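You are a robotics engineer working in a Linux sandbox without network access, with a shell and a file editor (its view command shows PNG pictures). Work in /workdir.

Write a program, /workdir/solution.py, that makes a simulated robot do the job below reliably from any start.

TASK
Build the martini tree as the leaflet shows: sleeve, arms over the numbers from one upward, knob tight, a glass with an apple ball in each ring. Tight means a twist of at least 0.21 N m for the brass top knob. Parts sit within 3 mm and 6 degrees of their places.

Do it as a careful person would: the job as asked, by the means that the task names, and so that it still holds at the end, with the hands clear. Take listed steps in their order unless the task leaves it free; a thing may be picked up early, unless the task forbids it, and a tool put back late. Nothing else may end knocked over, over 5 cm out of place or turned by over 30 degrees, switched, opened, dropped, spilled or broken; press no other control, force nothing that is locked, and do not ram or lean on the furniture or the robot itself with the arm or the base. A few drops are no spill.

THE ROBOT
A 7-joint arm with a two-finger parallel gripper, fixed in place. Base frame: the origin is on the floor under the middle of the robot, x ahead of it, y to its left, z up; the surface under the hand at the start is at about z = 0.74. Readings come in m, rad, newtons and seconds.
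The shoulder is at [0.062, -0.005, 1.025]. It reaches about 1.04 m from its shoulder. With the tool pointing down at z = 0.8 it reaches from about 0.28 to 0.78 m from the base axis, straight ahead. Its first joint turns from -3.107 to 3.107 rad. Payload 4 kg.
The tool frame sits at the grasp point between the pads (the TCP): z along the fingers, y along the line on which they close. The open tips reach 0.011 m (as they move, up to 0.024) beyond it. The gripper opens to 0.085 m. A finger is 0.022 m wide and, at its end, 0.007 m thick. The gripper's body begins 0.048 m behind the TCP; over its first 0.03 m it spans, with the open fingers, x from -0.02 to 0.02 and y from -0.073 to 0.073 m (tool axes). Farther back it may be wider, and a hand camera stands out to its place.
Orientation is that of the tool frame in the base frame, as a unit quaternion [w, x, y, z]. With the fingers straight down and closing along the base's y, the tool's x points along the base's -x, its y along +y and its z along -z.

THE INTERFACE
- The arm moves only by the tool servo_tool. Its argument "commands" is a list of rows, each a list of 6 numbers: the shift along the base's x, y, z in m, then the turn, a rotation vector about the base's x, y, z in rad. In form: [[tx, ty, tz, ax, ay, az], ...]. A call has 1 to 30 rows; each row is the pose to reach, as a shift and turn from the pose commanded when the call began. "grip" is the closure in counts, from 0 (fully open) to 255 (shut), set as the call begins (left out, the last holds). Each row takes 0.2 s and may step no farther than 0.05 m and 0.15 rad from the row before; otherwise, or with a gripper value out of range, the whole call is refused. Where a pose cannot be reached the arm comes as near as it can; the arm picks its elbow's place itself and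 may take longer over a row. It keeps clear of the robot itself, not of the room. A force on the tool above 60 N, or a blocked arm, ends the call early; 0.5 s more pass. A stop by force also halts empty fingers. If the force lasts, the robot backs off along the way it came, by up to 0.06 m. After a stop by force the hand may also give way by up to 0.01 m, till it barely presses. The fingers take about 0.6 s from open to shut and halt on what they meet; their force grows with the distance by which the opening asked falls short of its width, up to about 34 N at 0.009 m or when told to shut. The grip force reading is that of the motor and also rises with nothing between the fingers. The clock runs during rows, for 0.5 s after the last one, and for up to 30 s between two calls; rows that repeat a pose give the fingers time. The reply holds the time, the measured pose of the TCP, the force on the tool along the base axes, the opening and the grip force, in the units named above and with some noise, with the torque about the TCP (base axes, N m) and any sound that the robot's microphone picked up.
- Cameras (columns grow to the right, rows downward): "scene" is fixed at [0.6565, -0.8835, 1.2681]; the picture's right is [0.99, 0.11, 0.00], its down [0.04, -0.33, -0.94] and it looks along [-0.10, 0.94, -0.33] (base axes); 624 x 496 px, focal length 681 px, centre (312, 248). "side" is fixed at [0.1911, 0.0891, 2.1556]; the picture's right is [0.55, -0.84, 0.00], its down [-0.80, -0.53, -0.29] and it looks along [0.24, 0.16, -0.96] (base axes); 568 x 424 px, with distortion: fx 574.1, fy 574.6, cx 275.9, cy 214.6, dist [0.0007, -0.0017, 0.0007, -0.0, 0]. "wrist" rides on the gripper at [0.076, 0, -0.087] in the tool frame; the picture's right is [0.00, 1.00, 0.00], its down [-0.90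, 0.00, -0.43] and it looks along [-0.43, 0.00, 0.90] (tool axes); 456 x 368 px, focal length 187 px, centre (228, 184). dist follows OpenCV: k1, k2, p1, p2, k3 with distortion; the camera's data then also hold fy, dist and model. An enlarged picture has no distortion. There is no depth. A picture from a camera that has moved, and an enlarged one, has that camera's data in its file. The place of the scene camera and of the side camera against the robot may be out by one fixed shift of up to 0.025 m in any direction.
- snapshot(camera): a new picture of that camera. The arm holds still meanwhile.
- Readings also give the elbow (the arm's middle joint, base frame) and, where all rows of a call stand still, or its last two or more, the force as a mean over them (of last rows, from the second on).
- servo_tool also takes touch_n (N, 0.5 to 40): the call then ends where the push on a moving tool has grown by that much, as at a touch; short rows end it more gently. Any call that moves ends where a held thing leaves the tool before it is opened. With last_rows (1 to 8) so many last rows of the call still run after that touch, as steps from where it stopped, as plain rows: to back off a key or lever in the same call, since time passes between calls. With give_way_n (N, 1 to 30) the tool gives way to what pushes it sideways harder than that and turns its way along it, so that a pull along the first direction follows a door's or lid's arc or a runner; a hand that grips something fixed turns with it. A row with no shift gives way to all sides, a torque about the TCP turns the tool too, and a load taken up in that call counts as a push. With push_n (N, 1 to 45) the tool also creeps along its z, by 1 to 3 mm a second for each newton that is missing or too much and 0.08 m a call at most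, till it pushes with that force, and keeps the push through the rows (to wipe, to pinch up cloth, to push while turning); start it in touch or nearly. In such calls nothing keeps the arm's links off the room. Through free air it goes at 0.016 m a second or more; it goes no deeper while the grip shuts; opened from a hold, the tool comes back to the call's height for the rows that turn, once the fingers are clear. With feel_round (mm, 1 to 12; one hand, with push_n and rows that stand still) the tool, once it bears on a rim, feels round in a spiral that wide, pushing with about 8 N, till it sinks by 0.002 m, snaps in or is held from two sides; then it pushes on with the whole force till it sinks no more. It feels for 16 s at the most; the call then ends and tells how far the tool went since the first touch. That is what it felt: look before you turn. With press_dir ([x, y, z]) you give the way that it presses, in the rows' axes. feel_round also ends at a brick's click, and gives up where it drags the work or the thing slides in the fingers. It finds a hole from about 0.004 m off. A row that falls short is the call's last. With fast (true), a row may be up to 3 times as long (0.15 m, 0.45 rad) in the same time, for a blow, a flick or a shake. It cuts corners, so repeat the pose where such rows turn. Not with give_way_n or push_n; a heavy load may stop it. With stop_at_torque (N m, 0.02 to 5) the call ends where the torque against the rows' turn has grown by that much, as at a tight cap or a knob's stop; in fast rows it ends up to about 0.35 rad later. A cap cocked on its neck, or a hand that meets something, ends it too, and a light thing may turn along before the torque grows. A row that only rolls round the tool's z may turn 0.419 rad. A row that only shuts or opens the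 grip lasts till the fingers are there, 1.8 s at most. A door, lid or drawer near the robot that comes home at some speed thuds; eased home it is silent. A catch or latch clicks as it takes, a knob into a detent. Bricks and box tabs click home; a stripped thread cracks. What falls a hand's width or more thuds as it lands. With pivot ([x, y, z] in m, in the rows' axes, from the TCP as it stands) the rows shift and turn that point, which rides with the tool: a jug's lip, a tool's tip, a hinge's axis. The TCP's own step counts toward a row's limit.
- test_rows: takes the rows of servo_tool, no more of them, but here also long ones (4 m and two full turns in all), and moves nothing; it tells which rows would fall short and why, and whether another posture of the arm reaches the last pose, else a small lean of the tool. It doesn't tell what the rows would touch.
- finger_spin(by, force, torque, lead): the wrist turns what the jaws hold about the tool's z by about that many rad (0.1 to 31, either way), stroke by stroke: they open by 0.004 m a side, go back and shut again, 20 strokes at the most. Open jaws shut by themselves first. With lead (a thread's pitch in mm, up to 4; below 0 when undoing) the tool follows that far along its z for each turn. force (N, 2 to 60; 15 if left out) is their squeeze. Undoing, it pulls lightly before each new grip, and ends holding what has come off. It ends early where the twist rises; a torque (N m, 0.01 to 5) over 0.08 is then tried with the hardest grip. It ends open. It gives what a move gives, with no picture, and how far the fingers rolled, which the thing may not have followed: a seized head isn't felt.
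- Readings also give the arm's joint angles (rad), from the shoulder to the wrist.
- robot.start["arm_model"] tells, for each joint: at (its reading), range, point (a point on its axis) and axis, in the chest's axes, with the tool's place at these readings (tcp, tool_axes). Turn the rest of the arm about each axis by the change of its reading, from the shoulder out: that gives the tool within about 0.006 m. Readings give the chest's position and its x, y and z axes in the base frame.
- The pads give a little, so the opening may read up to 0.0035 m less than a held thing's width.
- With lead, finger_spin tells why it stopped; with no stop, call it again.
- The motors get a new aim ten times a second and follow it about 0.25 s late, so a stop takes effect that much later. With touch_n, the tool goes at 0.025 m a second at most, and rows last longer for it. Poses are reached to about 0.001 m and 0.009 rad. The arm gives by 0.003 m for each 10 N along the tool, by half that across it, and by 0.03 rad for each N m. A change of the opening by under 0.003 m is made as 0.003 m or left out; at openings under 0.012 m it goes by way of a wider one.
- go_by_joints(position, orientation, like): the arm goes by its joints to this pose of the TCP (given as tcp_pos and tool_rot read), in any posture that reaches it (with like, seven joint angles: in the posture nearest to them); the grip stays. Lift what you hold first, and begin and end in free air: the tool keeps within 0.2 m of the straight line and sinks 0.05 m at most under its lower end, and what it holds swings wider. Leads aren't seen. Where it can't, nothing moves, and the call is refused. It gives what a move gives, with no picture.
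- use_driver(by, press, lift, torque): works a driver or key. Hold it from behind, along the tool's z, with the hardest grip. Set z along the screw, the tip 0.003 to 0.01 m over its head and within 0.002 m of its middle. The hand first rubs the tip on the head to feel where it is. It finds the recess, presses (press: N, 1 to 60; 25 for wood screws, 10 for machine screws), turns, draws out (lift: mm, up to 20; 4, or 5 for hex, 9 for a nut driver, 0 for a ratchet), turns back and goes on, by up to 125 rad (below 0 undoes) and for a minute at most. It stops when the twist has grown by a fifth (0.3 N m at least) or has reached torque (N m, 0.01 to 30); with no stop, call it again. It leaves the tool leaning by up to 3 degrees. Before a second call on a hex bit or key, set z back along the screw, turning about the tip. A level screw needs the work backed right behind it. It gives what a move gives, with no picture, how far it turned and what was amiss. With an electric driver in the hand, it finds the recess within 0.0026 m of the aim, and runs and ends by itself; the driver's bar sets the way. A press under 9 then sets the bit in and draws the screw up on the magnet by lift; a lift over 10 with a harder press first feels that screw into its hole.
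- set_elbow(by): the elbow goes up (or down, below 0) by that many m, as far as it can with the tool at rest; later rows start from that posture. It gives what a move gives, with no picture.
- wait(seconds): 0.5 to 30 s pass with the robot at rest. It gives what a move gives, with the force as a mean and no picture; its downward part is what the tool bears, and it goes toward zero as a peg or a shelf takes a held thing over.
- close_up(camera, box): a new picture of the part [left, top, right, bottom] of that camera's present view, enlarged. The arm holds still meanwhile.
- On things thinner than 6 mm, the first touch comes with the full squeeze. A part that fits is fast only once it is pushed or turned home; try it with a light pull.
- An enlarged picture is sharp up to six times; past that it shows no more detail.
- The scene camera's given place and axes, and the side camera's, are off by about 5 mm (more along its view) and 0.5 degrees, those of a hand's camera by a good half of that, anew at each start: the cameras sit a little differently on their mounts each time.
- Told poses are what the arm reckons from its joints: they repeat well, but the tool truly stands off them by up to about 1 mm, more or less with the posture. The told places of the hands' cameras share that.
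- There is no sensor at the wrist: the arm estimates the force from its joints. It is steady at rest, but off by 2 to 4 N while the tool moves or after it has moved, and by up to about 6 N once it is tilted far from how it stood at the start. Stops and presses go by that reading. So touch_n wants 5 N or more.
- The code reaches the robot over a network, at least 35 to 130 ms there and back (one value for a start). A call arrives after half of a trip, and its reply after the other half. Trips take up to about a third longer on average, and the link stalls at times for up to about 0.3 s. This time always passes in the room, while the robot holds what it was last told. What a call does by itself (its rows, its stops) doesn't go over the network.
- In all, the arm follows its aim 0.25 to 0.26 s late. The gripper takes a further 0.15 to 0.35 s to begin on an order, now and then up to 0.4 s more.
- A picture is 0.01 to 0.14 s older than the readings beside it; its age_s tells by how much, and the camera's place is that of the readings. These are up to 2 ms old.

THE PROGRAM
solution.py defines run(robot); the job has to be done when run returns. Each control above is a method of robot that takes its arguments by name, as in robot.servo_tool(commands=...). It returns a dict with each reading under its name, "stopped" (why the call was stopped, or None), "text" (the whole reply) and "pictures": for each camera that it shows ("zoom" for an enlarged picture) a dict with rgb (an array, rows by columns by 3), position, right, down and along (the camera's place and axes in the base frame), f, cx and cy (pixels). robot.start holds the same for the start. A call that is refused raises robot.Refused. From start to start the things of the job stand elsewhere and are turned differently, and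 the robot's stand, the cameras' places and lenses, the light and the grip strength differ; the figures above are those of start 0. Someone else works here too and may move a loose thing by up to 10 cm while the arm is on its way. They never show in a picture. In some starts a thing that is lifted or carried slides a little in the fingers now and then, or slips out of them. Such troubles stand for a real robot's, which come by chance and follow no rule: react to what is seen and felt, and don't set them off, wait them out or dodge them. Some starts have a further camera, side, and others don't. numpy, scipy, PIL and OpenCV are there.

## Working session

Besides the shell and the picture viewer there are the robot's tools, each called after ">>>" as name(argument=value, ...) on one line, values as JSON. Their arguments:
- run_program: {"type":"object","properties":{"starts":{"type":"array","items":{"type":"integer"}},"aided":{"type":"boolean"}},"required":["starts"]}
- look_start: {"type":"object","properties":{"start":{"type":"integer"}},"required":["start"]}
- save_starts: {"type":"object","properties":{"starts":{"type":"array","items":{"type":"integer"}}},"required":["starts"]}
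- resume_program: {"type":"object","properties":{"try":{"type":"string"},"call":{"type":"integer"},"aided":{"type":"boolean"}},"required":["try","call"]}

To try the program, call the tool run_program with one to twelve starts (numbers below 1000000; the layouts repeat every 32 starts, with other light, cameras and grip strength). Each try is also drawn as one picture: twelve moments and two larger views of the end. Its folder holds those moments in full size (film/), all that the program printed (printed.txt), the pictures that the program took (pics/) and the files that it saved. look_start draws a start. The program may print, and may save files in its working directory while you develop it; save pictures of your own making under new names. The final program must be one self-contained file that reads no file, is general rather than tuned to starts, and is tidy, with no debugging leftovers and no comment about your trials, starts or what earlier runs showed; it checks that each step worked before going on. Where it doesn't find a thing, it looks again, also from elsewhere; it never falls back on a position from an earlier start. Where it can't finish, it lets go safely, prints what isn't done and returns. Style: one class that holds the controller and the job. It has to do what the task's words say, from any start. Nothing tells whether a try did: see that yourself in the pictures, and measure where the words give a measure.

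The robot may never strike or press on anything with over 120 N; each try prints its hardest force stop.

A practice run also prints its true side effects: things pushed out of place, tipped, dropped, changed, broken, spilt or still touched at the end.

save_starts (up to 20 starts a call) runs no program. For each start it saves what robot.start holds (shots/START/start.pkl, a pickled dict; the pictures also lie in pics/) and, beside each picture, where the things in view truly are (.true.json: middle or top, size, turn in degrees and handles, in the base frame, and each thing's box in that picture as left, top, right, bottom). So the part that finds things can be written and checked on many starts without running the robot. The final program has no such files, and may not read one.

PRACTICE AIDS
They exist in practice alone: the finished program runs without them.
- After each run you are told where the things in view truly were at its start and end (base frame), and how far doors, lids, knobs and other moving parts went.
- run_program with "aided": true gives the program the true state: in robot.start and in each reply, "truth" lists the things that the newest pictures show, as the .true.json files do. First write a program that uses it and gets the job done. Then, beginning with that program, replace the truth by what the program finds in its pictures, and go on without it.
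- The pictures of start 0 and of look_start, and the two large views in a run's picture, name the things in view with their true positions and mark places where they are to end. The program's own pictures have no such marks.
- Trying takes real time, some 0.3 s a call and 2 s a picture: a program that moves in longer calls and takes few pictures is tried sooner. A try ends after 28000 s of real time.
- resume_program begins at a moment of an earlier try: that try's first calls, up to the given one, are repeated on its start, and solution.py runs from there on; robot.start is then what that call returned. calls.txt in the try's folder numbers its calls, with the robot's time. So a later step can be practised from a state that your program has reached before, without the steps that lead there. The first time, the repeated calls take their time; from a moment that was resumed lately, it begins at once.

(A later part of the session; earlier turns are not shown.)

```bash
cd /workdir; cat dev/p3_grip.py dev/p4_move.py
```

```text
# ------------------------------------------------------------------------------------------- grips

# Where a part may be held: height on its axis, width there, depth behind the fingertips, and cost.
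HOLDS = {"sleeve": [(0.052, 0.028, 0.009, 0), (0.052, 0.028, 0.0045, 0.3), (0.035, 0.028, 0.0045, 0.8)],
         "arm": [(0.0235, 0.028, 0.009, 0)],
         "knob": [(0.022, 0.030, 0.009, 0), (0.022, 0.030, 0.004, 0.3), (0.006, 0.024, 0.004, 1.5)],
         "glass": [(RIM, 0.056, 0.008, 0)],
         "ball": [(0, 0.022, 0.0035, 0)]}
# The cost of leaning the tool from that axis by so many degrees; above zero the camera comes towards the axis.
LEANS = {"sleeve": {-72: 2.5, -48: 1.5, -36: 1.5, 0: 2.5, 36: 1, 48: 0, 60: 0.2, 72: 1, 84: 2.5},
         "arm": {-60: 2.5, -36: 1.5, -24: 1.5, 0: 0.6, 36: 0, 48: 0.1, 60: 0.6, 72: 2.5},
         "knob": {-72: 2, -48: 1, 0: 0, 48: 0.5, 72: 2},
         "glass": {-60: 2.5, 0: 0, 24: 0.2, 48: 0.6, 60: 1.2, 84: 2.5},
         "ball": {-48: 2.4, 0: 0, 48: 2}}
SQUEEZE = {"sleeve": OPEN, "arm": OPEN, "knob": OPEN, "glass": 0.0075, "ball": 0.004}  # asked for, under the width
SLACK = {"sleeve": 0.011, "arm": 0.011, "knob": 0.011, "glass": 0.012, "ball": 0.008}  # to come to a part or leave it
AROUND = turn("z", np.arange(24) * 15 * DEG)
END_FOR_END = pose(SLEEVE * UP) @ turn("x", np.pi)


def holds(thing, leans):
    """The tool poses in a thing's frame at which it can be gripped from above, with widths and costs."""
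    tools, widths, costs = [], [], []
    for frame in (np.eye(4), END_FOR_END) if thing.kind == "sleeve" else (np.eye(4),):
        upward = (thing.pose @ frame)[2]
        around = frame @ turn("z", np.arctan2(upward[1], upward[0])) @ AROUND
        for (height, width, depth, cost), lean in product(HOLDS[thing.kind], leans):
            tools.extend(around @ pose(height * UP) @ turn("y", lean * DEG) @ POINT_DOWN @ pose((depth - fingertip(width)) * UP))
            widths += [width] * len(around)
            costs += [cost + np.interp(lean, *zip(*LEANS[thing.kind].items()))] * len(around)
    sideways, downward = (thing.pose @ tools)[:, 2, 1:3].T
    usable = (abs(sideways) < 0.6) & (downward < -0.3)
    return np.array(tools)[usable], np.array(widths)[usable], (costs + 4 * abs(sideways))[usable]


def in_hand(kind, grip):
    """The pose of a part in the tool frame; a ball has no turn of its own and takes that of the hand."""
    return pose(grip[:3, 3], POINT_DOWN[:3, :3]) if kind == "ball" else grip


def lifted(frames, height):
    return pose(height * UP) @ frames


def drawn_off(tools, distance):
    """Tool poses moved upward as steeply as they can without going towards either finger."""
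    closing = tools[..., :3, 1]
    return pose(distance * unit(UP - closing * closing[..., 2:])) @ tools


def between(path, step=0.016):
    """Poses at short steps along a path that does not turn."""
    return np.concatenate([np.linspace(start, end, 2 + int(norm(end - start) / step)) for start, end in zip(path, path[1:])])


class MartiniTreeBuilder:
    """The controller and the job."""

    def __init__(self, robot):
        self.robot = robot
        self.tool_error = np.eye(4)  # where the fingers are in the told tool frame
        self.lag = np.zeros(6)       # how far the tool stands off the pose that was commanded
        self.read(robot.start)
        self.lens = robot.start["pictures"]["wrist"]
        self.eye_in_hand = inv(self.tool) @ self.told_camera(self.lens)  # the hand camera in the tool frame
        self.mount_error = np.eye(4)  # its true pose in its told frame
        self.base = None
        self.numbers = None  # angles of the numbers one to five in the base's frame
        self.disc = None     # the base in the scene camera's picture; None while its place is in doubt
        self.loose = []      # the parts that lie about
        self.mounted = []    # the parts on the tree, each with its seat in the base's frame
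        self.held = None     # the part in the hand, with its grip: its pose in the tool frame
        self.in_doubt = True  # whether parts may lie elsewhere than thought
        self.reviewed = False  # whether the tree has been looked over since it was last worked on
        self.tight = False   # whether the knob has been felt to be tight
        self.setbacks = 0    # how often things went wrong since the last part was mounted
        self.way_out = None  # a free tool pose that a straight move leads back to
        self.boards, self.table, self.grey, self.bare = [], None, None, None
        self.fixtures = np.zeros((0, 3))
        self.random = np.random.default_rng(0)

    # ------------------------------------------------------------------------------------- moving

    def read(self, reply):
        """Takes over the readings of a reply and tells why the call was stopped, if it was."""
        self.reply = reply
        self.tool = pose(reply["tcp_pos"], Rotation.from_quat(np.roll(reply["tool_rot"], -1)).as_matrix()) @ self.tool_error
        self.joints = np.array(reply["joint angles"])
        self.opening = reply["gripper_width"]
        return reply["stopped"]

    def slide(self, target, step=0.02, touch=None):
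        """Moves the tool straight to a pose, or to a touch of so many newtons; tells why it was stopped, if it was."""
        change = difference(self.tool, target) - self.lag
        count = int(np.clip(np.ceil(max(norm(change[:3]) / step, norm(change[3:]) / 0.08)), 1, 29))
        shares = np.r_[np.arange(1, count + 1) / count, 1]
        stopped = self.read(self.robot.servo_tool(commands=np.outer(shares, change).tolist(),
                                                  **{"touch_n": touch} if touch else {}))
        miss = difference(self.tool, target)
        self.lag = 0.7 * miss * (not stopped and norm(miss[:3]) < 0.002 and norm(miss[3:]) < 0.02)
        return stopped

    def move(self, target, **options):
        """Moves the tool straight to a pose where nothing should be in its way."""
        if self.slide(target, **options):
            raise Mishap(self.reply["stopped"])

    def set_opening(self, width):
        counts = int(np.clip(round((0.0851 - width) / 0.000333), 0, 255))
        self.read(self.robot.servo_tool(commands=[[0.0] * 6], grip=counts))

    def holding(self):
        """Whether the fingers still press on the held part."""
        return self.reply["grip_force"] > 2 and self.opening > 0.6 * self.held.width

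    def tree(self):
        """The base and all that is on it."""
        for thing in self.mounted:
            thing.pose = self.base.pose @ thing.seat
        return [self.base] + self.mounted if self.base else []

    def obstacles(self, things=None, points=None):
        """A search tree over these things, or all that stand about, and these points, or the room's."""
        things = self.tree() + self.loose if things is None else things
        return search_tree(b"".join(thing.pose.tobytes() for thing in things), tuple(thing.kind for thing in things),
                           np.asarray(self.fixtures if points is None else points).tobytes())

    def round_the_rod(self):
        """A search tree over the space in which the rod may stand if someone has just moved the base."""
        points = np.vstack([grid((0, 0), 0.1, 0.025, height) for height in np.linspace(0, ROD_TOP, 8)]).reshape(-1, 3)
        return self.obstacles([], carry(self.base.pose, points[norm(points[:, :2], axis=1) < 0.1]))

    def ground(self, points):
        """Height of the table or the board under points."""
        heights = np.full(len(points), TABLE)
        for board in self.boards:
            heights[(abs(carry(inv(board.pose), points)[:, :2]) < board.half).all(1)] = TABLE + BOARD
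        return heights

    def headroom(self, tools, opening):
        """How far the hand keeps above the table, and above the boards with their rings and pegs."""
        points = (hand_corners(opening) @ np.swapaxes(np.array(tools)[:, :3], 1, 2)).reshape(-1, 3)
        if self.table is None or self.disc is None:
            return points[:, 2].min() - TABLE - 0.3  # anything may stand anywhere
        return (points[:, 2] - TABLE - 1.3 * (self.ground(points) - TABLE)).min()

    @staticmethod
    def clearance(tools, opening, obstacles, enough=0.03):
        """The least distance from the hand to the obstacles."""
        corners = hand_corners(opening)[:, :3]
        low, high, least = corners.min(0) - enough, corners.max(0) + enough, enough
        for tool in tools:
            points = carry(inv(tool), obstacles.data[obstacles.query_ball_point(carry(tool, -0.16 * UP), 0.25)])
            points = points[((points > low) & (points < high)).all(1)]
            least = min(least, hand_distance(points, opening).min(initial=enough))
            if least <= 0:
                break
        return least

    @staticmethod
    def elbow_room(joints, obstacles):
        """How far the middle line of the forearm keeps from the surroundings, as far as that matters."""
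        elbow, wrist, _ = forward(joints)
        points = np.linspace(elbow, wrist, 6).reshape(-1, 3)
        return min(points[:, 2].min() - TABLE, obstacles.query(points, distance_upper_bound=0.1)[0].min())

    def hop(self, joints, tool, splits=3):
        """Goes by the joints to a posture and its tool pose, in shorter stages where the robot refuses."""
        orientation = np.roll(Rotation.from_matrix(tool[:3, :3]).as_quat(), 1)
        try:
            reply = self.robot.go_by_joints(position=tool[:3, 3].tolist(), orientation=orientation.tolist(),
                                            like=joints.tolist())
        except self.robot.Refused as refusal:
            if not splits:
                raise NoWay("the robot refused a route") from refusal
            halfway = (self.joints + joints) / 2
            self.hop(halfway, forward(halfway)[2], splits - 1)
            self.hop(joints, tool, splits - 1)
        else:
            if self.read(reply):
                raise Mishap(reply["stopped"])

    def travel(self, tool, joints):
        """Takes the arm to a tool pose and posture by joint moves that keep clear of everything."""
        self.way_out = None
        route = next(self.free_routes(self.joints, joints, self.obstacles()), None)
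        if route is None:
            raise NoWay("found no free route")
        for stop in route[1:-1]:
            self.hop(stop, forward(stop)[2])
        self.watch_base()
        self.hop(joints, tool @ inv(self.tool_error))
        self.read(self.robot.wait(seconds=0.5))
        self.lag = np.zeros(6)

    def free_routes(self, start, goal, obstacles):
        """Those routes on which the arm, the hand and its load touch nothing."""
        def room(tool):
            least = min(self.clearance([tool], self.opening, obstacles), 0.6 * self.headroom([tool], self.opening))
            if self.held:
                load = carry(tool @ self.held.grip, cloud(self.held.kind)[::3])
                least = min(least, obstacles.query(load, distance_upper_bound=0.03)[0].min(),
                            0.6 * (load[:, 2] - self.ground(load)).min())
            return least

        ends = forward([start, goal])[2]
        margins = [min(room(end) * 0.8, room(end) - 0.002) for end in ends]
        from_mast = min(0.062, mast_distance([start, goal]).min() - 0.005)
        from_things = min(FOREARM, self.elbow_room([start, goal], obstacles) - 0.005)

        def free(first, second, growth, most, berth):
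            q = np.linspace(first, second, 3 + int((abs(second - first) @ [8, 8, 6, 6, 4, 4, 2]) * 4))
            tools = forward(q)[2]
            places = tools[:, :3, 3]
            off_line = norm(places - np.linspace(places[0], places[-1], len(q)), axis=1).max()
            if off_line > 0.17 or places[:, 2].min() < min(places[[0, -1], 2]) - 0.04:
                return False
            passing = norm(places[:, None, :2] - ends[:, :2, 3], axis=2).min(1) > 0.04
            if berth and self.base and self.clearance(tools[passing], self.opening, self.round_the_rod()) < 0.02:
                return False
            needed = np.min([margin + growth * norm(places - end[:3, 3], axis=1)
                             for margin, end in zip(margins, ends)], 0).clip(None, most)
            return (mast_distance(q).min() > from_mast and self.elbow_room(q, obstacles) > from_things
                    and all(room(tools[i]) >= needed[i] for i in np.argsort(places[:, 2])))

        for strictness, tries in (((0.2, 0.028, True), 0), ((0.2, 0.028, False), 0), ((0.05, 0.016, False), 20),
                                  ((0.02, 0.008, False), 60)):
            for route in self.routes(start, goal, tries):
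                if all(free(*leg, *strictness) for leg in zip(route, route[1:])):
                    yield route

    def routes(self, start, goal, tries):
        """Lists of postures from start to goal, the simple and low ones first, and at last some random tries."""
        def raised(q, height):
            wrist = forward(q)[1] + height * UP - SHOULDER_AT
            wrist *= min(1, 0.71 / norm(wrist))
            tool = shifted(forward(q)[2], wrist + SHOULDER_AT - forward(q)[1])
            options = inverse(tool).clip(0.1 - JOINT_LIMITS, JOINT_LIMITS - 0.1)
            return options[abs(options - q).sum(1).argmin()]

        yield [start, goal]
        for height in (0.0, 0.06, 0.12, 0.2, 0.3):
            yield [start, raised((start + goal) / 2, height), goal]
            if height:
                first, last = raised(start, height), raised(goal, height)
                yield [start, first, goal]
                yield [start, last, goal]
                yield [start, first, last, goal]
                yield [start, first, raised((first + last) / 2, 0.03), last, goal]
        for _ in range(tries):
            first, last = (raised(q, self.random.uniform(0.03, 0.3)) for q in (start, goal))
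            between = np.linspace(first, last, 4)[1:3] + self.random.normal(0, 0.2, (2, 7))
            yield [start, first, *(raised(q, 0.05) for q in between), last, goal]
```

```bash
cd /workdir; cat dev/p5_look.py dev/p6_plan.py
```

```text
    # ------------------------------------------------------------------------------------ looking

    @staticmethod
    def told_camera(picture):
        axes = np.column_stack([picture["right"], picture["down"], picture["along"]])
        return pose(picture["position"], Rotation.from_matrix(axes).as_matrix())

    def make_view(self, picture):
        image = picture["rgb"].astype(np.float32)
        told = self.told_camera(picture)
        edges, noise = edge_field(image)
        return Record(image=image, edges=edges, noise=noise, planes=None, told=told, camera=told @ self.mount_error,
                      focal=picture["f"], centre=np.array([picture["cx"], picture["cy"]]) - 0.5,
                      tool=self.tool, opening=self.opening)

    def enlarge(self, box):
        return self.robot.close_up(camera="wrist", box=[int(round(edge)) for edge in box])["pictures"]["zoom"]

    def pixel_shares(self, camera, points):
        """Where points lie in the picture of the hand camera at this pose, as shares of its width and height."""
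        size = np.array(self.lens["rgb"].shape[1::-1])
        return project(Record(camera=camera, focal=self.lens["f"], centre=size / 2), points) / size

    def close_up(self, points, border=0.01):
        """An enlarged view that holds these points and a border round them."""
        camera, size = self.tool @ self.eye_in_hand, np.array(self.lens["rgb"].shape[1::-1])
        shares = self.pixel_shares(camera, points).clip(0, 1)
        border = border * self.lens["f"] / size / norm(points - camera[:3, 3], axis=1).min()
        extent = np.clip((np.ptp(shares, axis=0) + 2 * border).max(), 1 / 6, 1)
        corner = ((shares.min(0) + shares.max(0) - extent) / 2).clip(0, 1 - extent)
        return self.make_view(self.enlarge(np.r_[corner * size, (corner + extent) * size]))

    def panorama(self, zoom=3):
        """One large view, put together from enlarged pictures of all that the fingers leave free."""
        height, width = self.lens["rgb"].shape[:2]
        rows = int(np.ceil(0.6 * zoom))
        image = np.zeros((rows * height - zoom, zoom * width, 3), np.float32)
        whole = {"f": zoom * self.lens["f"], "cx": zoom * self.lens["cx"], "cy": zoom * self.lens["cy"]}
        for column, row in product(range(zoom), range(rows)):
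            tile = self.enlarge(np.array([column, row, column + 1, row + 1]) * [width, height, width, height] / zoom)
            scale = whole["f"] / tile["f"]
            warp = np.array([[scale, 0, whole["cx"] - 0.5 - scale * (tile["cx"] - 0.5)],
                             [0, scale, whole["cy"] - 0.5 - scale * (tile["cy"] - 0.5)]])
            part = cv2.warpAffine(tile["rgb"], warp, image.shape[1::-1], flags=cv2.INTER_CUBIC,
                                  borderMode=cv2.BORDER_REPLICATE).astype(np.float32)
            top, left = row * height, column * width
            if column or row:  # each picture has its own exposure
                seam = np.s_[top:top + height, left - 1] if column else np.s_[top - 1, :width]
                part *= np.median((image[seam] + 1) / (part[seam] + 1))
            image[top:top + height, left:left + width] = part[top:top + height, left:left + width]
        return self.make_view({**tile, **whole, "rgb": image})

    def go_to_see(self, point, offset, wanted):
        """Aims the camera at a point from about this offset, so that most of the wanted points are in view."""
        inward = unit((SHOULDER_AT - point) * (1, 1, 0))
        tools, costs = [], []
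        pulls = (-0.45, -0.3, -0.15, 0, 0.15, 0.3, 0.5, 0.75, 1)
        for pull, scale, roll in product(pulls, (0.85, 1, 1.2, 1.5), np.arange(12) * 30 * DEG):
            eye = point + scale * norm(offset) * unit(unit(offset) + pull * inward)
            ray = unit(point - eye)
            right = unit(np.cross(np.cross(ray, heading(roll)), ray))
            camera = pose(eye, np.column_stack([right, np.cross(ray, right), ray])) @ turn("x", -18 * DEG)
            tools.append(camera @ inv(self.eye_in_hand))
            shares = self.pixel_shares(camera, wanted)
            costs.append(4 * abs(pull) + 6 * abs(scale - 1) + 12 * ((shares < 0.03) | (shares > (0.97, 0.62))).any(1).mean())
        joints, effort = postures(np.array(tools)[:, None], self.joints)
        obstacles = self.obstacles()
        usable = (i for i in np.argsort(effort + costs) if np.isfinite(effort[i])
                  and self.clearance([tools[i]], self.opening, obstacles) > 0.025
                  and self.headroom([tools[i]], self.opening) > 0.03
                  and self.elbow_room(joints[i], obstacles) > FOREARM)
        for i in islice(usable, 6):
            with suppress(NoWay):
                self.travel(tools[i], joints[i, 0])
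                return
        raise NoWay("found no place to look from")

    def all_but(self, thing):
        """The things that may hide this one."""
        in_the_hand = [Record(kind=self.held.kind, pose=self.tool @ self.held.grip)] if self.held else []
        return [other for other in self.tree() + self.loose if other is not thing] + in_the_hand * (self.held is not thing)

    def is_gone(self, thing, views, *spreads, **more):
        """Measures a thing that the views should show well; tells whether they show that it is not there."""
        shown = sum(len(visible_outline(view, thing.kind, thing.pose, self.all_but(thing))) for view in views)
        return shown > 25 and not self.measure(thing, views, *spreads, **more) and thing.score < 0.6 * SURE[thing.kind]

    def measure(self, thing, views, shift=0.002, tilt=0.03, yaw=0.05, reach=0.004):
        """Fits a thing to views, near where it is thought to be; tells whether it is there."""
        others = self.all_but(thing)
        shift = np.broadcast_to(shift, 3)
        frame, _ = fit(thing.kind, thing.pose, views, [*shift, 0.001, 0.001, yaw], np.geomspace(reach, 0.001, 4), others)
        frame, thing.score = fit(thing.kind, frame, views, [*shift, tilt, tilt, yaw], (0.0012, 0.001, 0.001), others)
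        if thing.score > 0.8 * SURE[thing.kind]:
            thing.pose, thing.seat = frame, inv(self.base.pose) @ frame
        return thing.score > 0.8 * SURE[thing.kind]

    def find_base(self):
        """Looks for the base from high up."""
        self.slide(lifted(self.tool, max(0, TABLE + 0.38 - self.tool[2, 3])), touch=10 if self.base else None)
        for azimuth in (22, -20, 55, 0, -55, 40):
            with suppress(Mishap):
                outward = heading(azimuth * DEG)
                aim = 0.56 * outward + TABLE * UP
                self.go_to_see(aim, 0.52 * UP - 0.04 * outward, oblong(aim, outward, 0.22, 0.42))
                overview = self.panorama(2)
                self.study_base(dark_disc(overview))
                self.boards = self.boards or find_boards([overview], self.base.pose)
                self.watch_base(anew=True)
                return
        raise Mishap("did not find the base")

    def from_three_sides(self, centre, points):
        """Views of points from three places high over a centre."""
        views = []
        for angle in (-100, 0, 100):
            side = carry(turn("z", angle * DEG), unit(centre * (-1, -1, 0)))
            self.go_to_see(centre + 0.05 * UP, 0.12 * side + 0.4 * UP, points[::len(points) // 50])
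            views.append(self.close_up(points))
        return views

    def study_base(self, frame):
        """Measures the base and reads its numbers."""
        views = self.from_three_sides(frame[:3, 3], carry(frame, cloud("base")))
        frame, _, score = calibrate(frame, views)
        numbers, likeness = read_numbers(frame, views)
        self.log(f"BASE score {score:.2f} numbers {likeness:.2f} {numbers / DEG}")  # DEBUG
        if min(score / SURE["base"], likeness / 0.6) < (0.6 if self.mounted else 1):
            raise Mishap("that is not the base")
        self.base, self.numbers = Record(kind="base", pose=frame @ turn("z", numbers[0])), numbers - numbers[0]

    def watch_base(self, anew=False):
        """Makes sure by the scene camera, unless the arm is in its way, that the base has not been moved."""
        if not (anew or self.disc):
            return
        picture = self.robot.snapshot(camera="scene")["pictures"]["scene"]
        light = cv2.GaussianBlur(picture["rgb"].mean(2, dtype=np.float32), (0, 0), 1.5)
        eye = Record(camera=self.told_camera(picture), focal=picture["f"], centre=(picture["cx"], picture["cy"]))
        if anew:
            rim = project(eye, carry(self.base.pose, circle(0.075, DISC / 2)[:, :3]))
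            size = np.ptp(rim, axis=0).astype(int)
            darkest = cv2.minMaxLoc(cv2.getRectSubPix(cv2.blur(light, size), (51, 51), rim.mean(0)))[2]
            centre = rim.mean(0) + darkest - 25
            self.disc = Record(centre=centre, size=size + 16, patch=cv2.getRectSubPix(light, size + 16, centre))
        window = cv2.getRectSubPix(light, self.disc.size + (160, 100), self.disc.centre)
        likeness = cv2.matchTemplate(window, self.disc.patch, cv2.TM_CCOEFF_NORMED)
        elbow, wrist, tool = forward(self.joints)
        arm = project(eye, np.vstack([np.linspace(elbow, wrist, 8), np.linspace(wrist, tool[:3, 3], 8)]))
        hidden = (abs(arm - self.disc.centre) < self.disc.size / 2 + 0.4 * self.disc.size[0]).all(1).any()
        self.log(f"WATCH here {likeness[49:52, 78:83].max():.2f} best {likeness.max():.2f} {np.array(cv2.minMaxLoc(likeness)[3]) - (80, 50)} {'hidden' * int(hidden)}")  # DEBUG
        if not hidden and likeness.max() > max(0.68, likeness[49:52, 78:83].max() + 0.08):
            self.disc = None
            raise Mishap("the base has been moved")

    def survey(self):
        """Takes stock of the parts that lie about; looks a second time if some are missing."""
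        found = []
        for breadth, strictness in ((1, 1), (1.1, 0.8)):
            if any(self.missing(kind, found) for kind in KIT):
                views = self.look_over_table(breadth)
                if self.table is None:
                    self.get_bearings(views)
                self.loose = found = self.take_stock(views, found, strictness)
        self.in_doubt = False

    def missing(self, kind, found):
        return KIT[kind] - sum(thing.kind == kind for thing in self.mounted + found + [self.held] if thing)

    def look_over_table(self, breadth):
        """Views from several places of the table round the base and the boards; a breadth over one takes in more."""
        if len(self.boards) == 2:
            first, second = (board.pose[:3, 3] - BOARD * UP for board in self.boards)
            centre, outward = (first + second) / 2, unit(np.cross(first - second, UP))
        else:
            centre, outward = self.base.pose[:3, 3], unit(self.base.pose[:3, 3] * (1, 1, 0))
        outward *= np.sign(outward @ centre)
        along = np.cross(UP, outward)
        along *= np.sign(along @ (self.tool[:3, 3] - centre) + 1e-6)
        wanted, views = oblong(centre, outward, 0.26 * breadth, 0.52 * breadth), []
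        for aside, back in ((0.33, 0.2), (0, 0.2), (-0.33, 0.2), (-0.38, 0.03), (-0.15, 0.03), (0.15, 0.03), (0.38, 0.03)):
            with suppress(NoWay):
                aim = centre + self.random.normal((breadth * aside, 0.02), 0.02) @ (along, outward)
                self.go_to_see(aim, 0.46 * UP - back * outward, wanted[abs((wanted - aim) @ along) < 0.35])
                views.append(self.panorama())
        if len(views) < 3:
            raise Mishap("saw too little of the table")
        return views

    def get_bearings(self, views):
        """Finds the true places of the camera and of the fingers on the hand, and the fixed things in the room."""
        self.base.pose, self.mount_error, _ = calibrate(self.base.pose, views)
        fingers = [self.close_up(carry(self.tool, pad[:, :3]), 0.009) for pad in np.split(pad_edges(self.opening), 2)]
        self.tool_error = pose(finger_offset(fingers))
        self.read(self.reply)
        self.eye_in_hand = inv(self.tool) @ fingers[0].camera
        self.log(f'CALIBRATED {difference(np.eye(4), self.mount_error) * 1000} fingers {self.tool_error[:3, 3] * 1000} base {self.base.pose[:3, 3] * 1000}')  # DEBUG
        self.grey, self.boards = table_grey(views, self.base.pose), find_boards(views, self.base.pose)
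        self.table = find_table(views, self.base.pose, self.boards)
        self.fixtures = np.vstack(find_leaflets(views, self.random) + [fence(self.table)])
        self.bare = bare_table(views, self.base.pose, self.table, self.grey)

    def take_stock(self, views, found, strictness):
        """The parts found so far, and those of the missing ones that the views show."""
        spots = grid(self.base.pose[:3, 3], 0.62, 0.0027).reshape(-1, 3)
        spots = spots[within(self.table, spots, -0.02) & (norm(spots[:, :2], axis=1) < 1.0)]
        spots = spots[cKDTree(self.fixtures[:, :2]).query(spots[:, :2], distance_upper_bound=0.007)[0] > 0.007]
        spots = spots[busy(views, spots + 0.02 * UP)]
        spots[:, 2] = self.ground(spots)
        for ways, kind in product((USUAL, UNUSUAL), KIT):
            if self.missing(kind, found) and kind in ways:
                found = found + search(kind, self.missing(kind, found), views, spots, self.tree() + found, self.grey,
                                       ways, strictness)
        return found

    # ----------------------------------------------------------------------------------- planning

    def undone(self):
        done = [(thing.kind, thing.number) for thing in self.mounted]
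        return [step for step in STEPS if step not in done]

    def part_on_tree(self, kind, number):
        return next(thing for thing in self.mounted if thing.kind == kind and thing.number == number)

    def seats(self, kind, number):
        """The poses in the base's frame, all equally good, in which a part may be let go on the tree."""
        if kind == "sleeve":
            return np.array([pose(DISC * UP) @ turn("z", angle) @ end for angle in self.numbers for end in (np.eye(4), END_FOR_END)])
        if kind == "arm":
            return pose((DISC + SLEEVE + number * HUB) * UP) @ turn("z", self.numbers[[number]])
        if kind == "knob":
            return pose(ROD_TOP * UP) @ AROUND
        if kind == "glass":
            return pose(carry(self.part_on_tree("arm", number).seat, (RING_AT, 0, RING_TOP)) - GLASS_WAIST * UP) @ AROUND
        mouth = carry(self.part_on_tree("glass", number).seat, RIM * UP)
        return np.array([pose(mouth + (0.004 + abs(lean) * 0.00015) * UP) @ around @ turn("y", lean * DEG)
                         for lean in (0, 15, 30, -15, -30) for around in AROUND])

    def goal(self, kind, number):
        """A part's seats on the tree, how far it is lowered into them, and how far the tool may lean there."""
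        rise = {"sleeve": ROD_TOP - DISC + 0.02, "arm": ROD_TOP - DISC - SLEEVE - number * HUB + 0.02,
                "knob": 0.03, "glass": GLASS_WAIST + 0.025, "ball": 0.04}[kind]
        return Record(seats=self.seats(kind, number), rise=rise, aside=0.08 * (kind in ("sleeve", "arm", "knob")),
                      lean=0.1 if kind == "knob" else 1.25, then=None, on_tree=True)

    def parking(self, kind, then):
        """Seats on the bare table where a part can be set down for a new grip; they lead on to a goal, if given."""
        reach = norm((cloud(kind) - MIDDLE[kind]), axis=1).max() + 0.015
        spots = self.bare[self.bare[:, 3] > reach, :3]
        spots = spots[norm(spots - self.base.pose[:3, 3], axis=1) > CROWN + reach]
        room = self.obstacles().query(spots + 0.02 * UP, distance_upper_bound=0.2)[0].clip(0, reach + 0.08)
        merit = room - 0.4 * abs(norm(spots[:, :2], axis=1) - 0.52) + self.random.normal(0, 0.003, len(spots))
        merit[room < reach] = -np.inf
        seats = []
        for _ in range(3):
            if np.isfinite(merit.max(initial=-np.inf)):
                spot = spots[merit.argmax()]
                merit[norm(spots - spot, axis=1) < 0.12] = -np.inf
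                seats.extend(inv(self.base.pose) @ pose(spot) @ resting_poses(kind, PARKED))
        seats = np.reshape(seats, (-1, 1, 4, 4)) @ (AROUND[:1] if kind == "arm" else AROUND)
        return Record(seats=seats.reshape(-1, 4, 4), rise=0.06, aside=0, lean=1.25, then=then, on_tree=False, verdicts={})

    def leads_on(self, kind, seat, goal):
        """Whether a part that is parked in this seat can be taken from there to where it belongs."""
        key = tuple(seat[:3, 0 if kind == "arm" else 2].round(2)), tuple(carry(seat, MIDDLE[kind]).round(2))
        if key not in goal.verdicts:
            parked = Record(kind=kind, pose=self.base.pose @ seat)
            goal.verdicts[key] = self.plan_pick(parked, goal.then, enough=1) is not None
        return goal.verdicts[key]

    def whim(self, count):
        """Random costs that grow with the setbacks, so that what went wrong is not done the same way again."""
        return self.random.uniform(0, np.clip(self.setbacks - 1, 0, 4), count)

    def tightness(self, kind, width, path, joints, near, far):
        """The cost of a path for how close the hand comes to the things far, that it has no business with."""
        tools, opening = between(path), width + SLACK[kind]
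        if self.headroom(tools, width) < 0.0025 or self.elbow_room(joints, far) < FOREARM:
            return np.inf
        tools = tools[np.argsort(tools[:, 2, 3])]
        room = self.clearance(tools, opening, far, 0.02)
        if room < 0.003 or self.clearance(tools, opening, near, 0.004) < 0.0025:
            return np.inf
        return 4 * (1 - room / 0.02) ** 2

    def plan_placing(self, thing, grip, width, goal, joints, limit=np.inf):
        """The cheapest way to take a part, held in this grip, to one of a goal's seats and to let go; or None."""
        tools = self.base.pose @ goal.seats @ inv(grip)
        usable = (abs(tools[:, 2, 1]) < 0.25) & (tools[:, 2, 2] < -np.cos(goal.lean))
        indices, seats, tools = np.flatnonzero(usable), goal.seats[usable], tools[usable]
        if not len(tools):
            return None
        lookout = pose(goal.rise * UP - goal.aside * unit(tools[:, :3, 0] * (1, 1, 0))) @ tools
        paths = np.stack([lookout, lifted(tools, goal.rise), lifted(tools, goal.rise / 2), tools, tools @ pose(-0.07 * UP)], 1)
        joints, costs = postures(paths, joints)
        costs += 3 * (1 - abs(seats[:, 2, 2])) ** 0.5 + 5 * abs(tools[:, 2, 1]) + self.whim(len(costs))
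        others = [other for other in self.loose if other is not thing]
        near = self.obstacles(self.tree(), [])
        far = self.obstacles(others if goal.on_tree else others + self.tree())
        best = None
        for i in np.argsort(costs):
            if costs[i] >= limit:
                break
            load = lifted(self.base.pose @ seats[i], np.array([0, 0.02, 0.05])[:, None])[:, :3]
            load = (np.c_[cloud(thing.kind), np.ones(len(cloud(thing.kind)))] @ np.swapaxes(load, 1, 2)).reshape(-1, 3)
            if far.query(load, distance_upper_bound=0.004)[0].min() < 0.002:
                continue
            cost = costs[i] + self.tightness(thing.kind, width, paths[i], joints[i], near, far)
            if cost < limit and (goal.then is None or self.leads_on(thing.kind, seats[i], goal)):
                best = Record(cost=cost, index=indices[i], seat=seats[i], path=paths[i], joints=joints[i], goal=goal)
                limit = cost - 0.3
        return best

    def plan_pick(self, thing, goal, limit=np.inf, enough=5):
        """The cheapest grip on a part with which it can be taken to a goal; or None."""
        tools, widths, costs = holds(thing, np.arange(-168, 181, 12) if goal.lean > 0.2 else [0])
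        if not len(tools):
            return None
        paths = np.stack([drawn_off(thing.pose @ tools, height) for height in (0.08, 0.04, 0)], 1)
        joints, effort = postures(paths, self.joints)
        costs += effort + self.whim(len(costs))
        near = self.obstacles([thing], [])
        far = self.obstacles([other for other in self.tree() + self.loose if other is not thing])
        best = None
        for i in np.argsort(costs):
            if costs[i] + 0.6 >= limit or not enough:
                break
            cost = costs[i] + self.tightness(thing.kind, widths[i], paths[i], joints[i], near, far)
            if cost + 0.6 < limit:
                grip = in_hand(thing.kind, inv(tools[i]))
                placing = self.plan_placing(thing, grip, widths[i], goal, joints[i, 0], limit - cost)
                if placing:
                    best = Record(cost=cost + placing.cost, thing=thing, width=widths[i], path=paths[i], joints=joints[i],
                                  placing=placing)
                    limit, enough = best.cost, enough - 1
        return best

    def goals(self, kind):
        """Where a part is to go if it is due; failing that, where it can be set down to be gripped anew."""
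        due, number = self.undone()[0]
        if kind == due:
            yield (goal := self.goal(kind, number))
            yield (goal := self.parking(kind, goal))
            yield self.parking(kind, goal)
            self.setbacks += 1
        yield self.parking(kind, None)

    def choose(self):
        """The best plan to pick up a loose part of the kind that is due, or first one that is in the way."""
        due, centre = self.undone()[0][0], self.base.pose[:3, 3]
        wanted = [thing for thing in self.loose if thing.kind == due]
        under_crown = [thing for thing in self.loose if norm((surface(thing) - centre)[:, :2], axis=1).min() < CROWN]
        near = [thing for thing in self.loose if any(0 < norm(middle(thing) - middle(one)) < 0.12 for one in wanted)]
        for things, kind in product((under_crown * (due == "arm"), wanted, near), KIT):
            things = [thing for thing in things if thing.kind == kind]
            for goal in self.goals(kind) if things else ():
                best = None
                for thing in things:
                    best = self.plan_pick(thing, goal, best.cost if best else np.inf) or best
                if best:
                    return best
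        self.in_doubt = True
        raise Mishap(f"found no {due} that can be gripped")
```

```bash
cd /workdir; cat dev/p7_job.py; cat dev/dbg.py
```

```text
    # ----------------------------------------------------------------------------------- handling

    def grasp(self, plan):
        """Closes the fingers on a part, looking at it on the way down."""
        thing, target = plan.thing, plan.path[-1]
        self.travel(plan.path[0], plan.joints[0])
        self.set_opening(plan.width + SLACK[thing.kind])
        self.way_out, self.in_doubt = self.tool, True
        self.check_around(thing)
        for height in (0.025, 0):
            self.watch_base()
            before = thing.pose
            if not self.measure(thing, [self.close_up(surface(thing))], (0.002, 0.002, 0.001), 0.02):
                raise Mishap(f"the {thing.kind} is not where it was")
            pinch = carry(inv(before) @ target, fingertip(plan.width) * UP)[2] * UP
            target = shifted(target, carry(thing.pose, pinch) - carry(before, pinch),
                             np.cross(before[:3, 2], thing.pose[:3, 2]), carry(before, pinch))
            self.move(drawn_off(target, height), touch=8)
        self.set_opening(plan.width - SQUEEZE[thing.kind])
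        thing.grip, thing.width, thing.setbacks = in_hand(thing.kind, inv(self.tool) @ thing.pose), plan.width, 0
        self.loose, self.mounted = ([other for other in things if other is not thing] for things in (self.loose, self.mounted))
        self.held = thing
        if not self.holding() or abs(self.opening + 0.001 - plan.width) > 0.004:
            self.let_go()
            raise Mishap(f"the fingers did not close on the {thing.kind}")
        self.in_doubt = False

    def pick(self, plan):
        """Takes up a loose part and sees how it lies in the hand."""
        self.grasp(plan)
        self.move(drawn_off(self.tool, 0.08), step=0.012)
        self.look_at_hand(anew=True)

    def check_around(self, thing):
        """Makes sure that what stood round a part is still in its place."""
        near = [other for other in self.loose if other is not thing and norm(middle(other) - middle(thing)) < 0.12]
        view = self.close_up(np.vstack([surface(other) for other in near + [thing]]))
        for other in near:
            if in_sight(view, surface(other)[::8]).mean() > 0.9 and self.setbacks < 3 and self.is_gone(other, [view]):
                raise Mishap(f"a {other.kind} near the {thing.kind} is not where it was")

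    def look_at_hand(self, view=None, anew=False):
        """Measures how the held part lies in the hand; unless it has just been taken, it should lie as before."""
        thing, before = self.held, self.held.grip
        if not self.holding():
            raise Mishap(f"the {thing.kind} has slipped out of the fingers")
        view = view or self.close_up(carry(self.tool @ before, cloud(thing.kind)), 0.006)
        turns = turn("z", np.arange(0, 72, 12 if anew and thing.kind == "sleeve" else 72) * DEG)
        pinch = carry(self.tool, (fingertip(thing.width) - 0.008) * UP)
        for slips in ([(0, 0)], product((0, 0.005, 0.01), (0, -7, 7, -14, 14, -22, 22, -30, 30))):
            tries = []
            for (drop, swing), turned in product(slips, turns):
                thing.pose = shifted(self.tool @ before @ turned, -drop * UP, swing * DEG * self.tool[:3, 1], pinch)
                self.measure(thing, [view], 0.002, 0.03, 0.08)
                tries.append((thing.score, thing.pose))
            thing.score, thing.pose = max(tries, key=lambda tried: tried[0])
            if thing.score > SURE[thing.kind]:
                break
        if thing.score < 0.8 * SURE[thing.kind]:
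            raise Mishap(f"cannot make out the {thing.kind} in the hand")
        thing.grip = in_hand(thing.kind, inv(self.tool) @ thing.pose)
        if not anew and (norm(thing.grip[:3, 3] - before[:3, 3]) > 0.008 or norm(thing.grip[:3, 2] - before[:3, 2]) > 0.1):
            raise Mishap(f"the {thing.kind} has slid in the fingers")

    def look_at_base(self, *views):
        if not self.measure(self.base, views, (0.002, 0.002, 0.0007), 0.002, 0.02):
            self.disc = None
            raise Mishap("the base is not where it was")

    def let_go(self):
        """Opens the fingers and draws them back; until it is seen again, the part may lie anywhere."""
        thing, self.held, self.in_doubt = self.held, None, True
        thing.pose = self.tool @ thing.grip
        self.set_opening(thing.width + SLACK[thing.kind])
        self.way_out = self.tool @ pose(-0.07 * UP)
        self.move(self.way_out, step=0.012)
        return thing

    def over(self, seat, height):
        """The tool pose that has the held part at a height over its seat."""
        return lifted(self.base.pose @ seat, height) @ inv(self.held.grip)

    def height_over(self, seat):
        return (self.tool @ self.held.grip - self.base.pose @ seat)[2, 3]

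    def lower(self, seat, height, force=6, step=0.01):
        """Lowers the held part to a height over its seat; tells how far over that it has come to stand."""
        self.slide(self.over(seat, height), step, force)
        if not self.holding():
            raise Mishap(f"the {self.held.kind} has slipped out of the fingers")
        return self.height_over(seat) - height

    def thread(self, seat, entry):
        """Feels the held part past the edge that it meets at this height over its seat."""
        for attempt in range(8):
            aim = pose(0.0007 * attempt ** 0.5 * heading(2.4 * attempt)) @ seat
            self.lower(aim, entry + 0.004)
            self.look_at_hand()
            if self.lower(aim, entry - 0.015, 5, 0.003) < 0.005:
                return
        raise Mishap(f"the {self.held.kind} does not go in")

    def come_over_rod(self, plan):
        """Measures the rod's top from aside, then brings the held part over it."""
        self.look_at_base(self.close_up(surface(self.base)), self.close_up(carry(self.base.pose, corners(0.012, SHOULDER))))
        self.way_out = self.over(plan.seat, plan.goal.rise)
        self.move(self.way_out)
        self.look_at_hand()

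    def stack(self, plan, number):
        """Guides the held sleeve or arm down the rod."""
        self.come_over_rod(plan)
        self.thread(plan.seat, SHOULDER - carry(plan.seat, cloud(self.held.kind))[:, 2].min())
        if not any(self.lower(plan.seat, -0.001, force) < 0.003 for force in (10, 20)):
            raise Mishap(f"the {self.held.kind} sticks on the rod")

    def screw_on(self, plan, number):
        """Sets the held knob on the stud and turns it tight."""
        self.come_over_rod(plan)
        for attempt in range(8):
            aim = pose(0.0007 * attempt ** 0.5 * heading(2.4 * attempt)) @ plan.seat
            self.lower(aim, 0.004)
            self.look_at_hand()
            if self.lower(aim, -0.009, 6, 0.003) < 0.006:
                return self.tighten(plan, number)
        raise Mishap("the knob does not go on the stud")

    def twist(self):
        """Turns the knob on a little with the hardest grip and tells the twist, by the torque that letting go takes off."""
        self.set_opening(0)
        self.move(self.tool @ turn("z", 0.12))
        wound = self.reply["torque"][2]
        self.set_opening(self.held.width + SLACK["knob"])
        return wound - self.reply["torque"][2]

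    def tighten(self, plan, number):
        """Spins the knob between the fingers down the stud until it is tight on the arms."""
        heights = [self.height_over(self.rest("knob", number))]
        for _ in range(6):
            stopped = self.read(self.robot.finger_spin(by=31, lead=PITCH_MM, torque=1.35 * TIGHT)) or ""
            heights.append(self.height_over(self.rest("knob", number)))
            if stopped or heights[-1] > max(heights[-2] - 0.0005, -0.004):
                break
        self.log(f"heights {np.array(heights) * 1000}")  # DEBUG
        if heights[-1] > 0.0015:
            self.read(self.robot.finger_spin(by=-31, lead=-PITCH_MM))
            raise Mishap("the knob does not run down the stud")
        self.tight = "rose to the torque" in stopped or any(self.twist() > 1.1 * TIGHT for _ in range(3))

    def hang(self, plan, number):
        """Lowers the held glass, foot first, through an arm's ring."""
        arm = self.part_on_tree("arm", number)
        view = self.close_up(carry(arm.pose, circle(RING_OUTER, 0, RING_AT)[:, :3]))
        if self.is_gone(arm, [view], (0.002, 0.002, 0.0003), 0.003):
            self.disc = None
            raise Mishap("the ring is not where it was")
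        seat = self.seats("glass", number)[plan.index]
        self.thread(seat, GLASS_WAIST)
        self.settle(plan, number)

    def settle(self, plan, number):
        """Sets the held glass, whose stem is in the ring, upright into it."""
        seat = self.seats("glass", number)[plan.index]
        self.lower(seat, 0.012, 5)
        self.look_at_hand()
        if self.lower(seat, 0, 5, 0.004) > 0.002:
            raise Mishap("the glass does not sink into the ring")

    def fill(self, plan, number):
        """Brings the held ball into the mouth of a glass."""
        glass = self.part_on_tree("glass", number)
        if self.is_gone(glass, [self.close_up(surface(glass))], (0.002, 0.002, 0.001)):
            self.disc = None
            raise Mishap("the glass is not where it was")
        if self.lower(self.seats("ball", number)[plan.index], 0, 5) > 0.003:
            raise Mishap("the hand met something over the glass")

    def rest(self, kind, number):
        """The pose in the base's frame that a part has on the finished tree."""
        if kind == "knob":
            return pose((DISC + SLEEVE + KIT["arm"] * HUB) * UP)
        if kind == "ball":
            return pose(carry(self.part_on_tree("glass", number).seat, BALL_SEAT * UP))
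        return self.seats(kind, number)[0]

    def note_if_seated(self, kind, number, views):
        """Counts a part as mounted if the views show it in its place on the tree; a slack knob may stand higher."""
        seated = []
        for height in (0, 0.004, 0.008) if kind == "knob" and not self.tight else (0,):
            thing = Record(kind=kind, number=number, pose=lifted(self.base.pose @ self.rest(kind, number), height))
            if self.measure(thing, views, (0.001, 0.001, 0.0005), 0.05 if kind == "glass" else 0.003):
                seated.append(thing)
        self.mounted += sorted(seated, key=lambda thing: thing.score)[-1:]
        return bool(seated)

    def mount(self, plan, work):
        """Does this work with the held part on the tree, lets go and sees that the part is in its place."""
        kind, number = self.undone()[0]
        self.reviewed = False
        work(plan, number)
        self.let_go()
        view = self.close_up(carry(self.base.pose @ self.rest(kind, number), cloud(kind)))
        if not self.note_if_seated(kind, number, [view]):
            raise Mishap(f"the {kind} is not in its place on the tree")

    def park(self, plan):
        """Sets the held part down on the table, lets go and sees how it lies."""
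        with suppress(Mishap):
            self.look_at_hand(anew=True)
        self.lower(plan.seat, -0.001)
        thing = self.let_go()
        self.loose.append(thing)
        view = self.close_up(surface(thing))
        if not any(self.measure(thing, [view], 0.003, 0.05, 0.2, reach) for reach in (0.003, 0.007)):
            raise Mishap(f"the {thing.kind} is not where it was let go")

    def put_down(self, goals):
        """Takes the held part to the first of these goals that it can reach."""
        thing, in_doubt = self.held, self.in_doubt
        plans = (self.plan_placing(thing, thing.grip, thing.width, goal, self.joints) for goal in goals)
        plan = next(filter(None, plans), None)
        if plan is None:
            raise Mishap(f"found no place for the {thing.kind}")
        self.travel(plan.path[0], plan.joints[0])
        self.way_out = self.tool
        if plan.goal.on_tree:
            self.look_at_hand()
            self.mount(plan, {"knob": self.screw_on, "glass": self.hang, "ball": self.fill}.get(thing.kind, self.stack))
        else:
            self.park(plan)
        self.in_doubt = in_doubt

    def amiss(self):
        """The parts on the tree that need a hand: a knob that is not tight, and glasses that hang askew."""
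        return [thing for thing in self.mounted if thing.kind == "knob" and not self.tight
                or thing.kind == "glass" and thing.pose[2, 2] < np.cos(ASKEW)]

    def mend(self, thing):
        """Takes hold of a part on the tree again, to tighten it or to set it upright."""
        self.setbacks += 1
        plan = self.plan_pick(thing, self.goal(thing.kind, thing.number))
        if plan is None:
            self.in_doubt = True
            raise Mishap(f"found no grip on the {thing.kind} on the tree")
        self.grasp(plan)
        self.mount(plan.placing, self.tighten if thing.kind == "knob" else self.settle)
        self.in_doubt = False

    # ------------------------------------------------------------------------------------ the job

    def review_tree(self):
        """Looks at the tree from three sides to see which parts are on it."""
        centre = self.base.pose[:3, 3]
        views = self.from_three_sides(centre, np.vstack([circle(CROWN, height)[:, :3] for height in (0, ROD_TOP)]) + centre)
        self.look_at_base(*views)
        for thing in self.tree()[1:]:
            if thing.kind == "arm":
                self.measure(thing, views, (0.0005, 0.0005, 0.0003), 0.003, reach=0.006)
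            if thing.kind in ("glass", "ball") and self.is_gone(thing, views, 0.001, 0.05):
                self.mounted = [other for other in self.mounted if other is not thing]
        undone = self.undone()
        for kind, number in [step for step in undone if step == undone[0] or step[0] == undone[0][0] == "ball"]:
            self.note_if_seated(kind, number, views)
        self.reviewed = True

    def advance(self):
        """Does the next thing that has to be done."""
        if self.disc is None:
            self.find_base()
        elif self.held:
            self.put_down(self.goals(self.held.kind) if self.held.setbacks < 3 else [self.parking(self.held.kind, None)])
        elif self.in_doubt:
            if self.table is not None:
                self.review_tree()
            self.survey()
        elif not self.reviewed and self.undone()[:1] in ([("glass", 0)], [("ball", 0)], []):
            self.review_tree()
        elif self.amiss():
            self.mend(self.amiss()[0])
        else:
            self.pick(self.choose())

    def back_out(self):
        """Gets the hand into free air after a mishap."""
        self.setbacks += 1
        self.read(self.robot.wait(seconds=0.5))
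        if self.held and not self.holding():
            self.set_opening(self.held.width + SLACK[self.held.kind])
            self.held, self.in_doubt = None, True
        if self.held:
            self.held.setbacks += 1
        if self.way_out is not None:
            self.slide(self.way_out, 0.01, 20)

    def empty_hand(self):
        """Sets down what the hand still holds: on a bare place, or else on what is under it."""
        with suppress(Mishap, self.robot.Refused):
            self.put_down([self.parking(self.held.kind, None)])
        with suppress(Mishap, self.robot.Refused):
            if self.held:
                self.slide(lifted(self.tool, TABLE - self.tool[2, 3]), touch=6)
                self.let_go()

    def build(self):
        """Works until the tree is seen to be complete or nothing more comes of it, and says what is left undone."""
        fewest, fruitless = len(STEPS), 0
        while (self.undone() or self.amiss() or not self.reviewed) and fruitless < 40:
            try:
                self.advance()
            except (Mishap, self.robot.Refused) as mishap:
                self.log(f"MISHAP {mishap}")  # DEBUG
                print(f"Trying again: {str(mishap).split(';')[0]}.")
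                if CONFIG.get("strict"): return  # DEBUG
                self.back_out()
            fruitless += 1
            if len(self.undone()) < fewest:
                fewest, fruitless, self.setbacks = len(self.undone()), 0, 0
        if self.held:
            self.empty_hand()
        left = [f"{kind} {number + 1}" for kind, number in self.undone() + [(part.kind, part.number) for part in self.amiss()]]
        print(f"Not done: {', '.join(left)}." if left else "The martini tree is built.")


def run(robot):
    MartiniTreeBuilder(robot).build()


# ======================================================================================== DEBUG ONLY
import os, pickle, time, traceback, json
np.set_printoptions(precision=1, suppress=True, linewidth=200)


class Proxy:
    def __init__(self, robot, count):
        self._r, self.n, self.start, self.Refused, self.log = robot, count, robot.start, robot.Refused, None
        self.q = robot.start['joint angles']

    def __getattr__(self, name):
        def call(**k):
            self.n += 1
            try:
                r = getattr(self._r, name)(**k)
            except self.Refused as e:
                self.n -= 1
                self.log(f'  {name} REFUSED {str(e)[:200]} from {np.round(self.q, 2).tolist()} like {np.round(k.get("like", []), 2).tolist()}'); raise
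            self.q = r.get('joint angles', self.q)
            if name not in ('close_up', 'snapshot', 'wait'):
                extra = {a: b for a, b in k.items() if a not in ('commands', 'position', 'orientation', 'like')}
                last = np.array(k['commands'][-1]) * 1000 if 'commands' in k else ''
                if 'like' in k: last, extra = np.round(k['like'], 2).tolist(), f"off {abs(np.array(k['like']) - self.q).max():.2f}"
                self.log(f"  {name} {last} {extra} -> p{np.array(r['tcp_pos']) * 1000} F{np.array(r['ft_force'])} T{np.array(r['torque']) * 100} w{r['gripper_width'] * 1000:.1f}/{r['grip_force']:.0f}"
                         + (f" STOP {r['stopped']}" if r['stopped'] else ''))
                told = [l for l in r['text'].splitlines() if l.strip() and l.split(':')[0].strip() not in
                        ('clock', 'tcp_pos', 'tool_rot', 'ft_force', 'torque', 'gripper_width', 'grip_force', 'joint angles', 'elbow', 'chest position', 'chest axes', 'mean force', "joints allow a turn about the tool's z of")]
                if told: self.log('     TEXT ' + ' | '.join(told)[:500])
            return r
        return call


class Debug(MartiniTreeBuilder):
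    SKIP = ('robot', 'file', 't0')

    def __init__(self, robot, resume=None):
        self.file, self.t0, self.shots, self.done = open('log.txt', 'w'), time.time(), 0, 0
        proxy = Proxy(robot, 0); proxy.log = self.log
        if resume:
            state = pickle.load(open(resume, 'rb')); proxy.n = state.pop('calls'); vars(self).update(state)
            self.robot = proxy; self.read(robot.start); self.lag = np.zeros(6)
            for k, v in dict(in_doubt=False, way_out=None, tight=any(t.kind == 'knob' for t in self.mounted), reviewed=False, setbacks=0).items(): vars(self).setdefault(k, v)
            if self.held: vars(self.held).setdefault('setbacks', 0)
        else:
            super().__init__(proxy)

    def log(self, text):
        self.file.write(f"{self.robot.n:4d} {self.reply['clock']:6.1f} {text}\n"); self.file.flush()

    def checkpoint(self, name=''):
        state = {k: v for k, v in vars(self).items() if k not in self.SKIP}; state['calls'] = self.robot.n
        state['lens'] = {**self.lens, 'rgb': np.zeros((368, 456, 0))}; state['reply'] = {k: v for k, v in self.reply.items() if k != 'pictures'}
        pickle.dump(state, open(f'ck{self.robot.n}.pkl', 'wb')); self.log(f'CHECKPOINT ck{self.robot.n} {name} real {time.time() - self.t0:.0f} cpu {time.process_time():.0f}')

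    def dump(self, view, name, **more):
        d = {k: v for k, v in vars(view).items() if k not in ('edges', 'planes')}
        d['image'] = cv2.imencode('.jpg', view.image.clip(0, 255).astype(np.uint8), [cv2.IMWRITE_JPEG_QUALITY, 97, cv2.IMWRITE_JPEG_SAMPLING_FACTOR, cv2.IMWRITE_JPEG_SAMPLING_FACTOR_444])[1]
        pickle.dump({**d, **more}, open(name + '.pkl', 'wb'))

    def measure(self, thing, views, *a, **k):
        before = thing.pose.copy()
        ok = super().measure(thing, views, *a, **k)
        self.shots += 1
        d = difference(before, thing.pose)
        self.log(f"SEE {self.shots} {thing.kind}{'(held)' if thing is self.held else ''} {thing.score:.2f} {'' if ok else 'NOT THERE'} d{(carry(thing.pose, MIDDLE[thing.kind] if thing.kind != 'arm' else (0, 0, 0)) - carry(before, MIDDLE[thing.kind] if thing.kind != 'arm' else (0, 0, 0))) * 1000} r{d[3:] / DEG} at{thing.pose[:3, 3] * 1000} tilt {np.degrees(np.arccos(min(1, thing.pose[2, 2]))):.1f}")
        others = [(o.kind, o.pose if o is not self.held else self.tool @ o.grip) for o in self.tree() + self.loose + [self.held] if o and o is not thing]
        self.dump(views[-1], f'see{self.shots:03d}', kind=thing.kind, before=before, after=thing.pose, score=thing.score, others=others, args=(a, k))
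        return ok

    def take_stock(self, views, *a):
        for i, v in enumerate(views): self.dump(v, f'surv{self.robot.n}_{i}')
        found = super().take_stock(views, *a)
        self.log(f'STOCK {len(found)} ' + ' '.join(f'{t.kind[0]}{t.score:.2f}{(middle(t) * 1000).round()}<{np.degrees(np.arccos(min(1, t.pose[2, 2]))):.0f}' for t in found))
        return found

    def mend(self, thing):
        self.log(f'MEND {thing.kind} {thing.number} tilt {np.degrees(np.arccos(thing.pose[2, 2])):.1f}'); super().mend(thing)

    def pick(self, plan):
        g = inv(plan.path[-1]) @ plan.thing.pose
        self.log(f"PICK {plan.thing.kind} at {middle(plan.thing) * 1000} cost {plan.cost:.1f} lean {np.degrees(np.arctan2(g[0, 2], -g[2, 2])):.0f} {'' if plan.placing.goal.on_tree else 'to park'}")
        super().pick(plan)

    def advance(self):
        step = '%s %d' % (self.undone() + [('end', 0)])[0]
        if step == CONFIG.get('until'): raise SystemError('until')
        self.checkpoint(f"STEP {step} {'held ' + self.held.kind if self.held else ''}")
        super().advance()


def run(robot):
    builder = Debug(robot, CONFIG.get('resume'))
    try:
        exec(CONFIG.get('code', 'builder.build()'), globals() | {'builder': builder, 'b': builder})
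    except Exception:
        builder.log(traceback.format_exc()); print(traceback.format_exc()[-300:])
    truth = builder.robot._r.snapshot(camera='scene').get('truth')
    if truth:
        builder.log('TRUTH ' + json.dumps([(t['name'].split()[-1], t['centre'], t['yaw'], t['tilt'], t['foot_top_z']) for t in truth]))
    print(f'real {time.time() - builder.t0:.0f} cpu {time.process_time():.0f} calls {builder.robot.n}')
```

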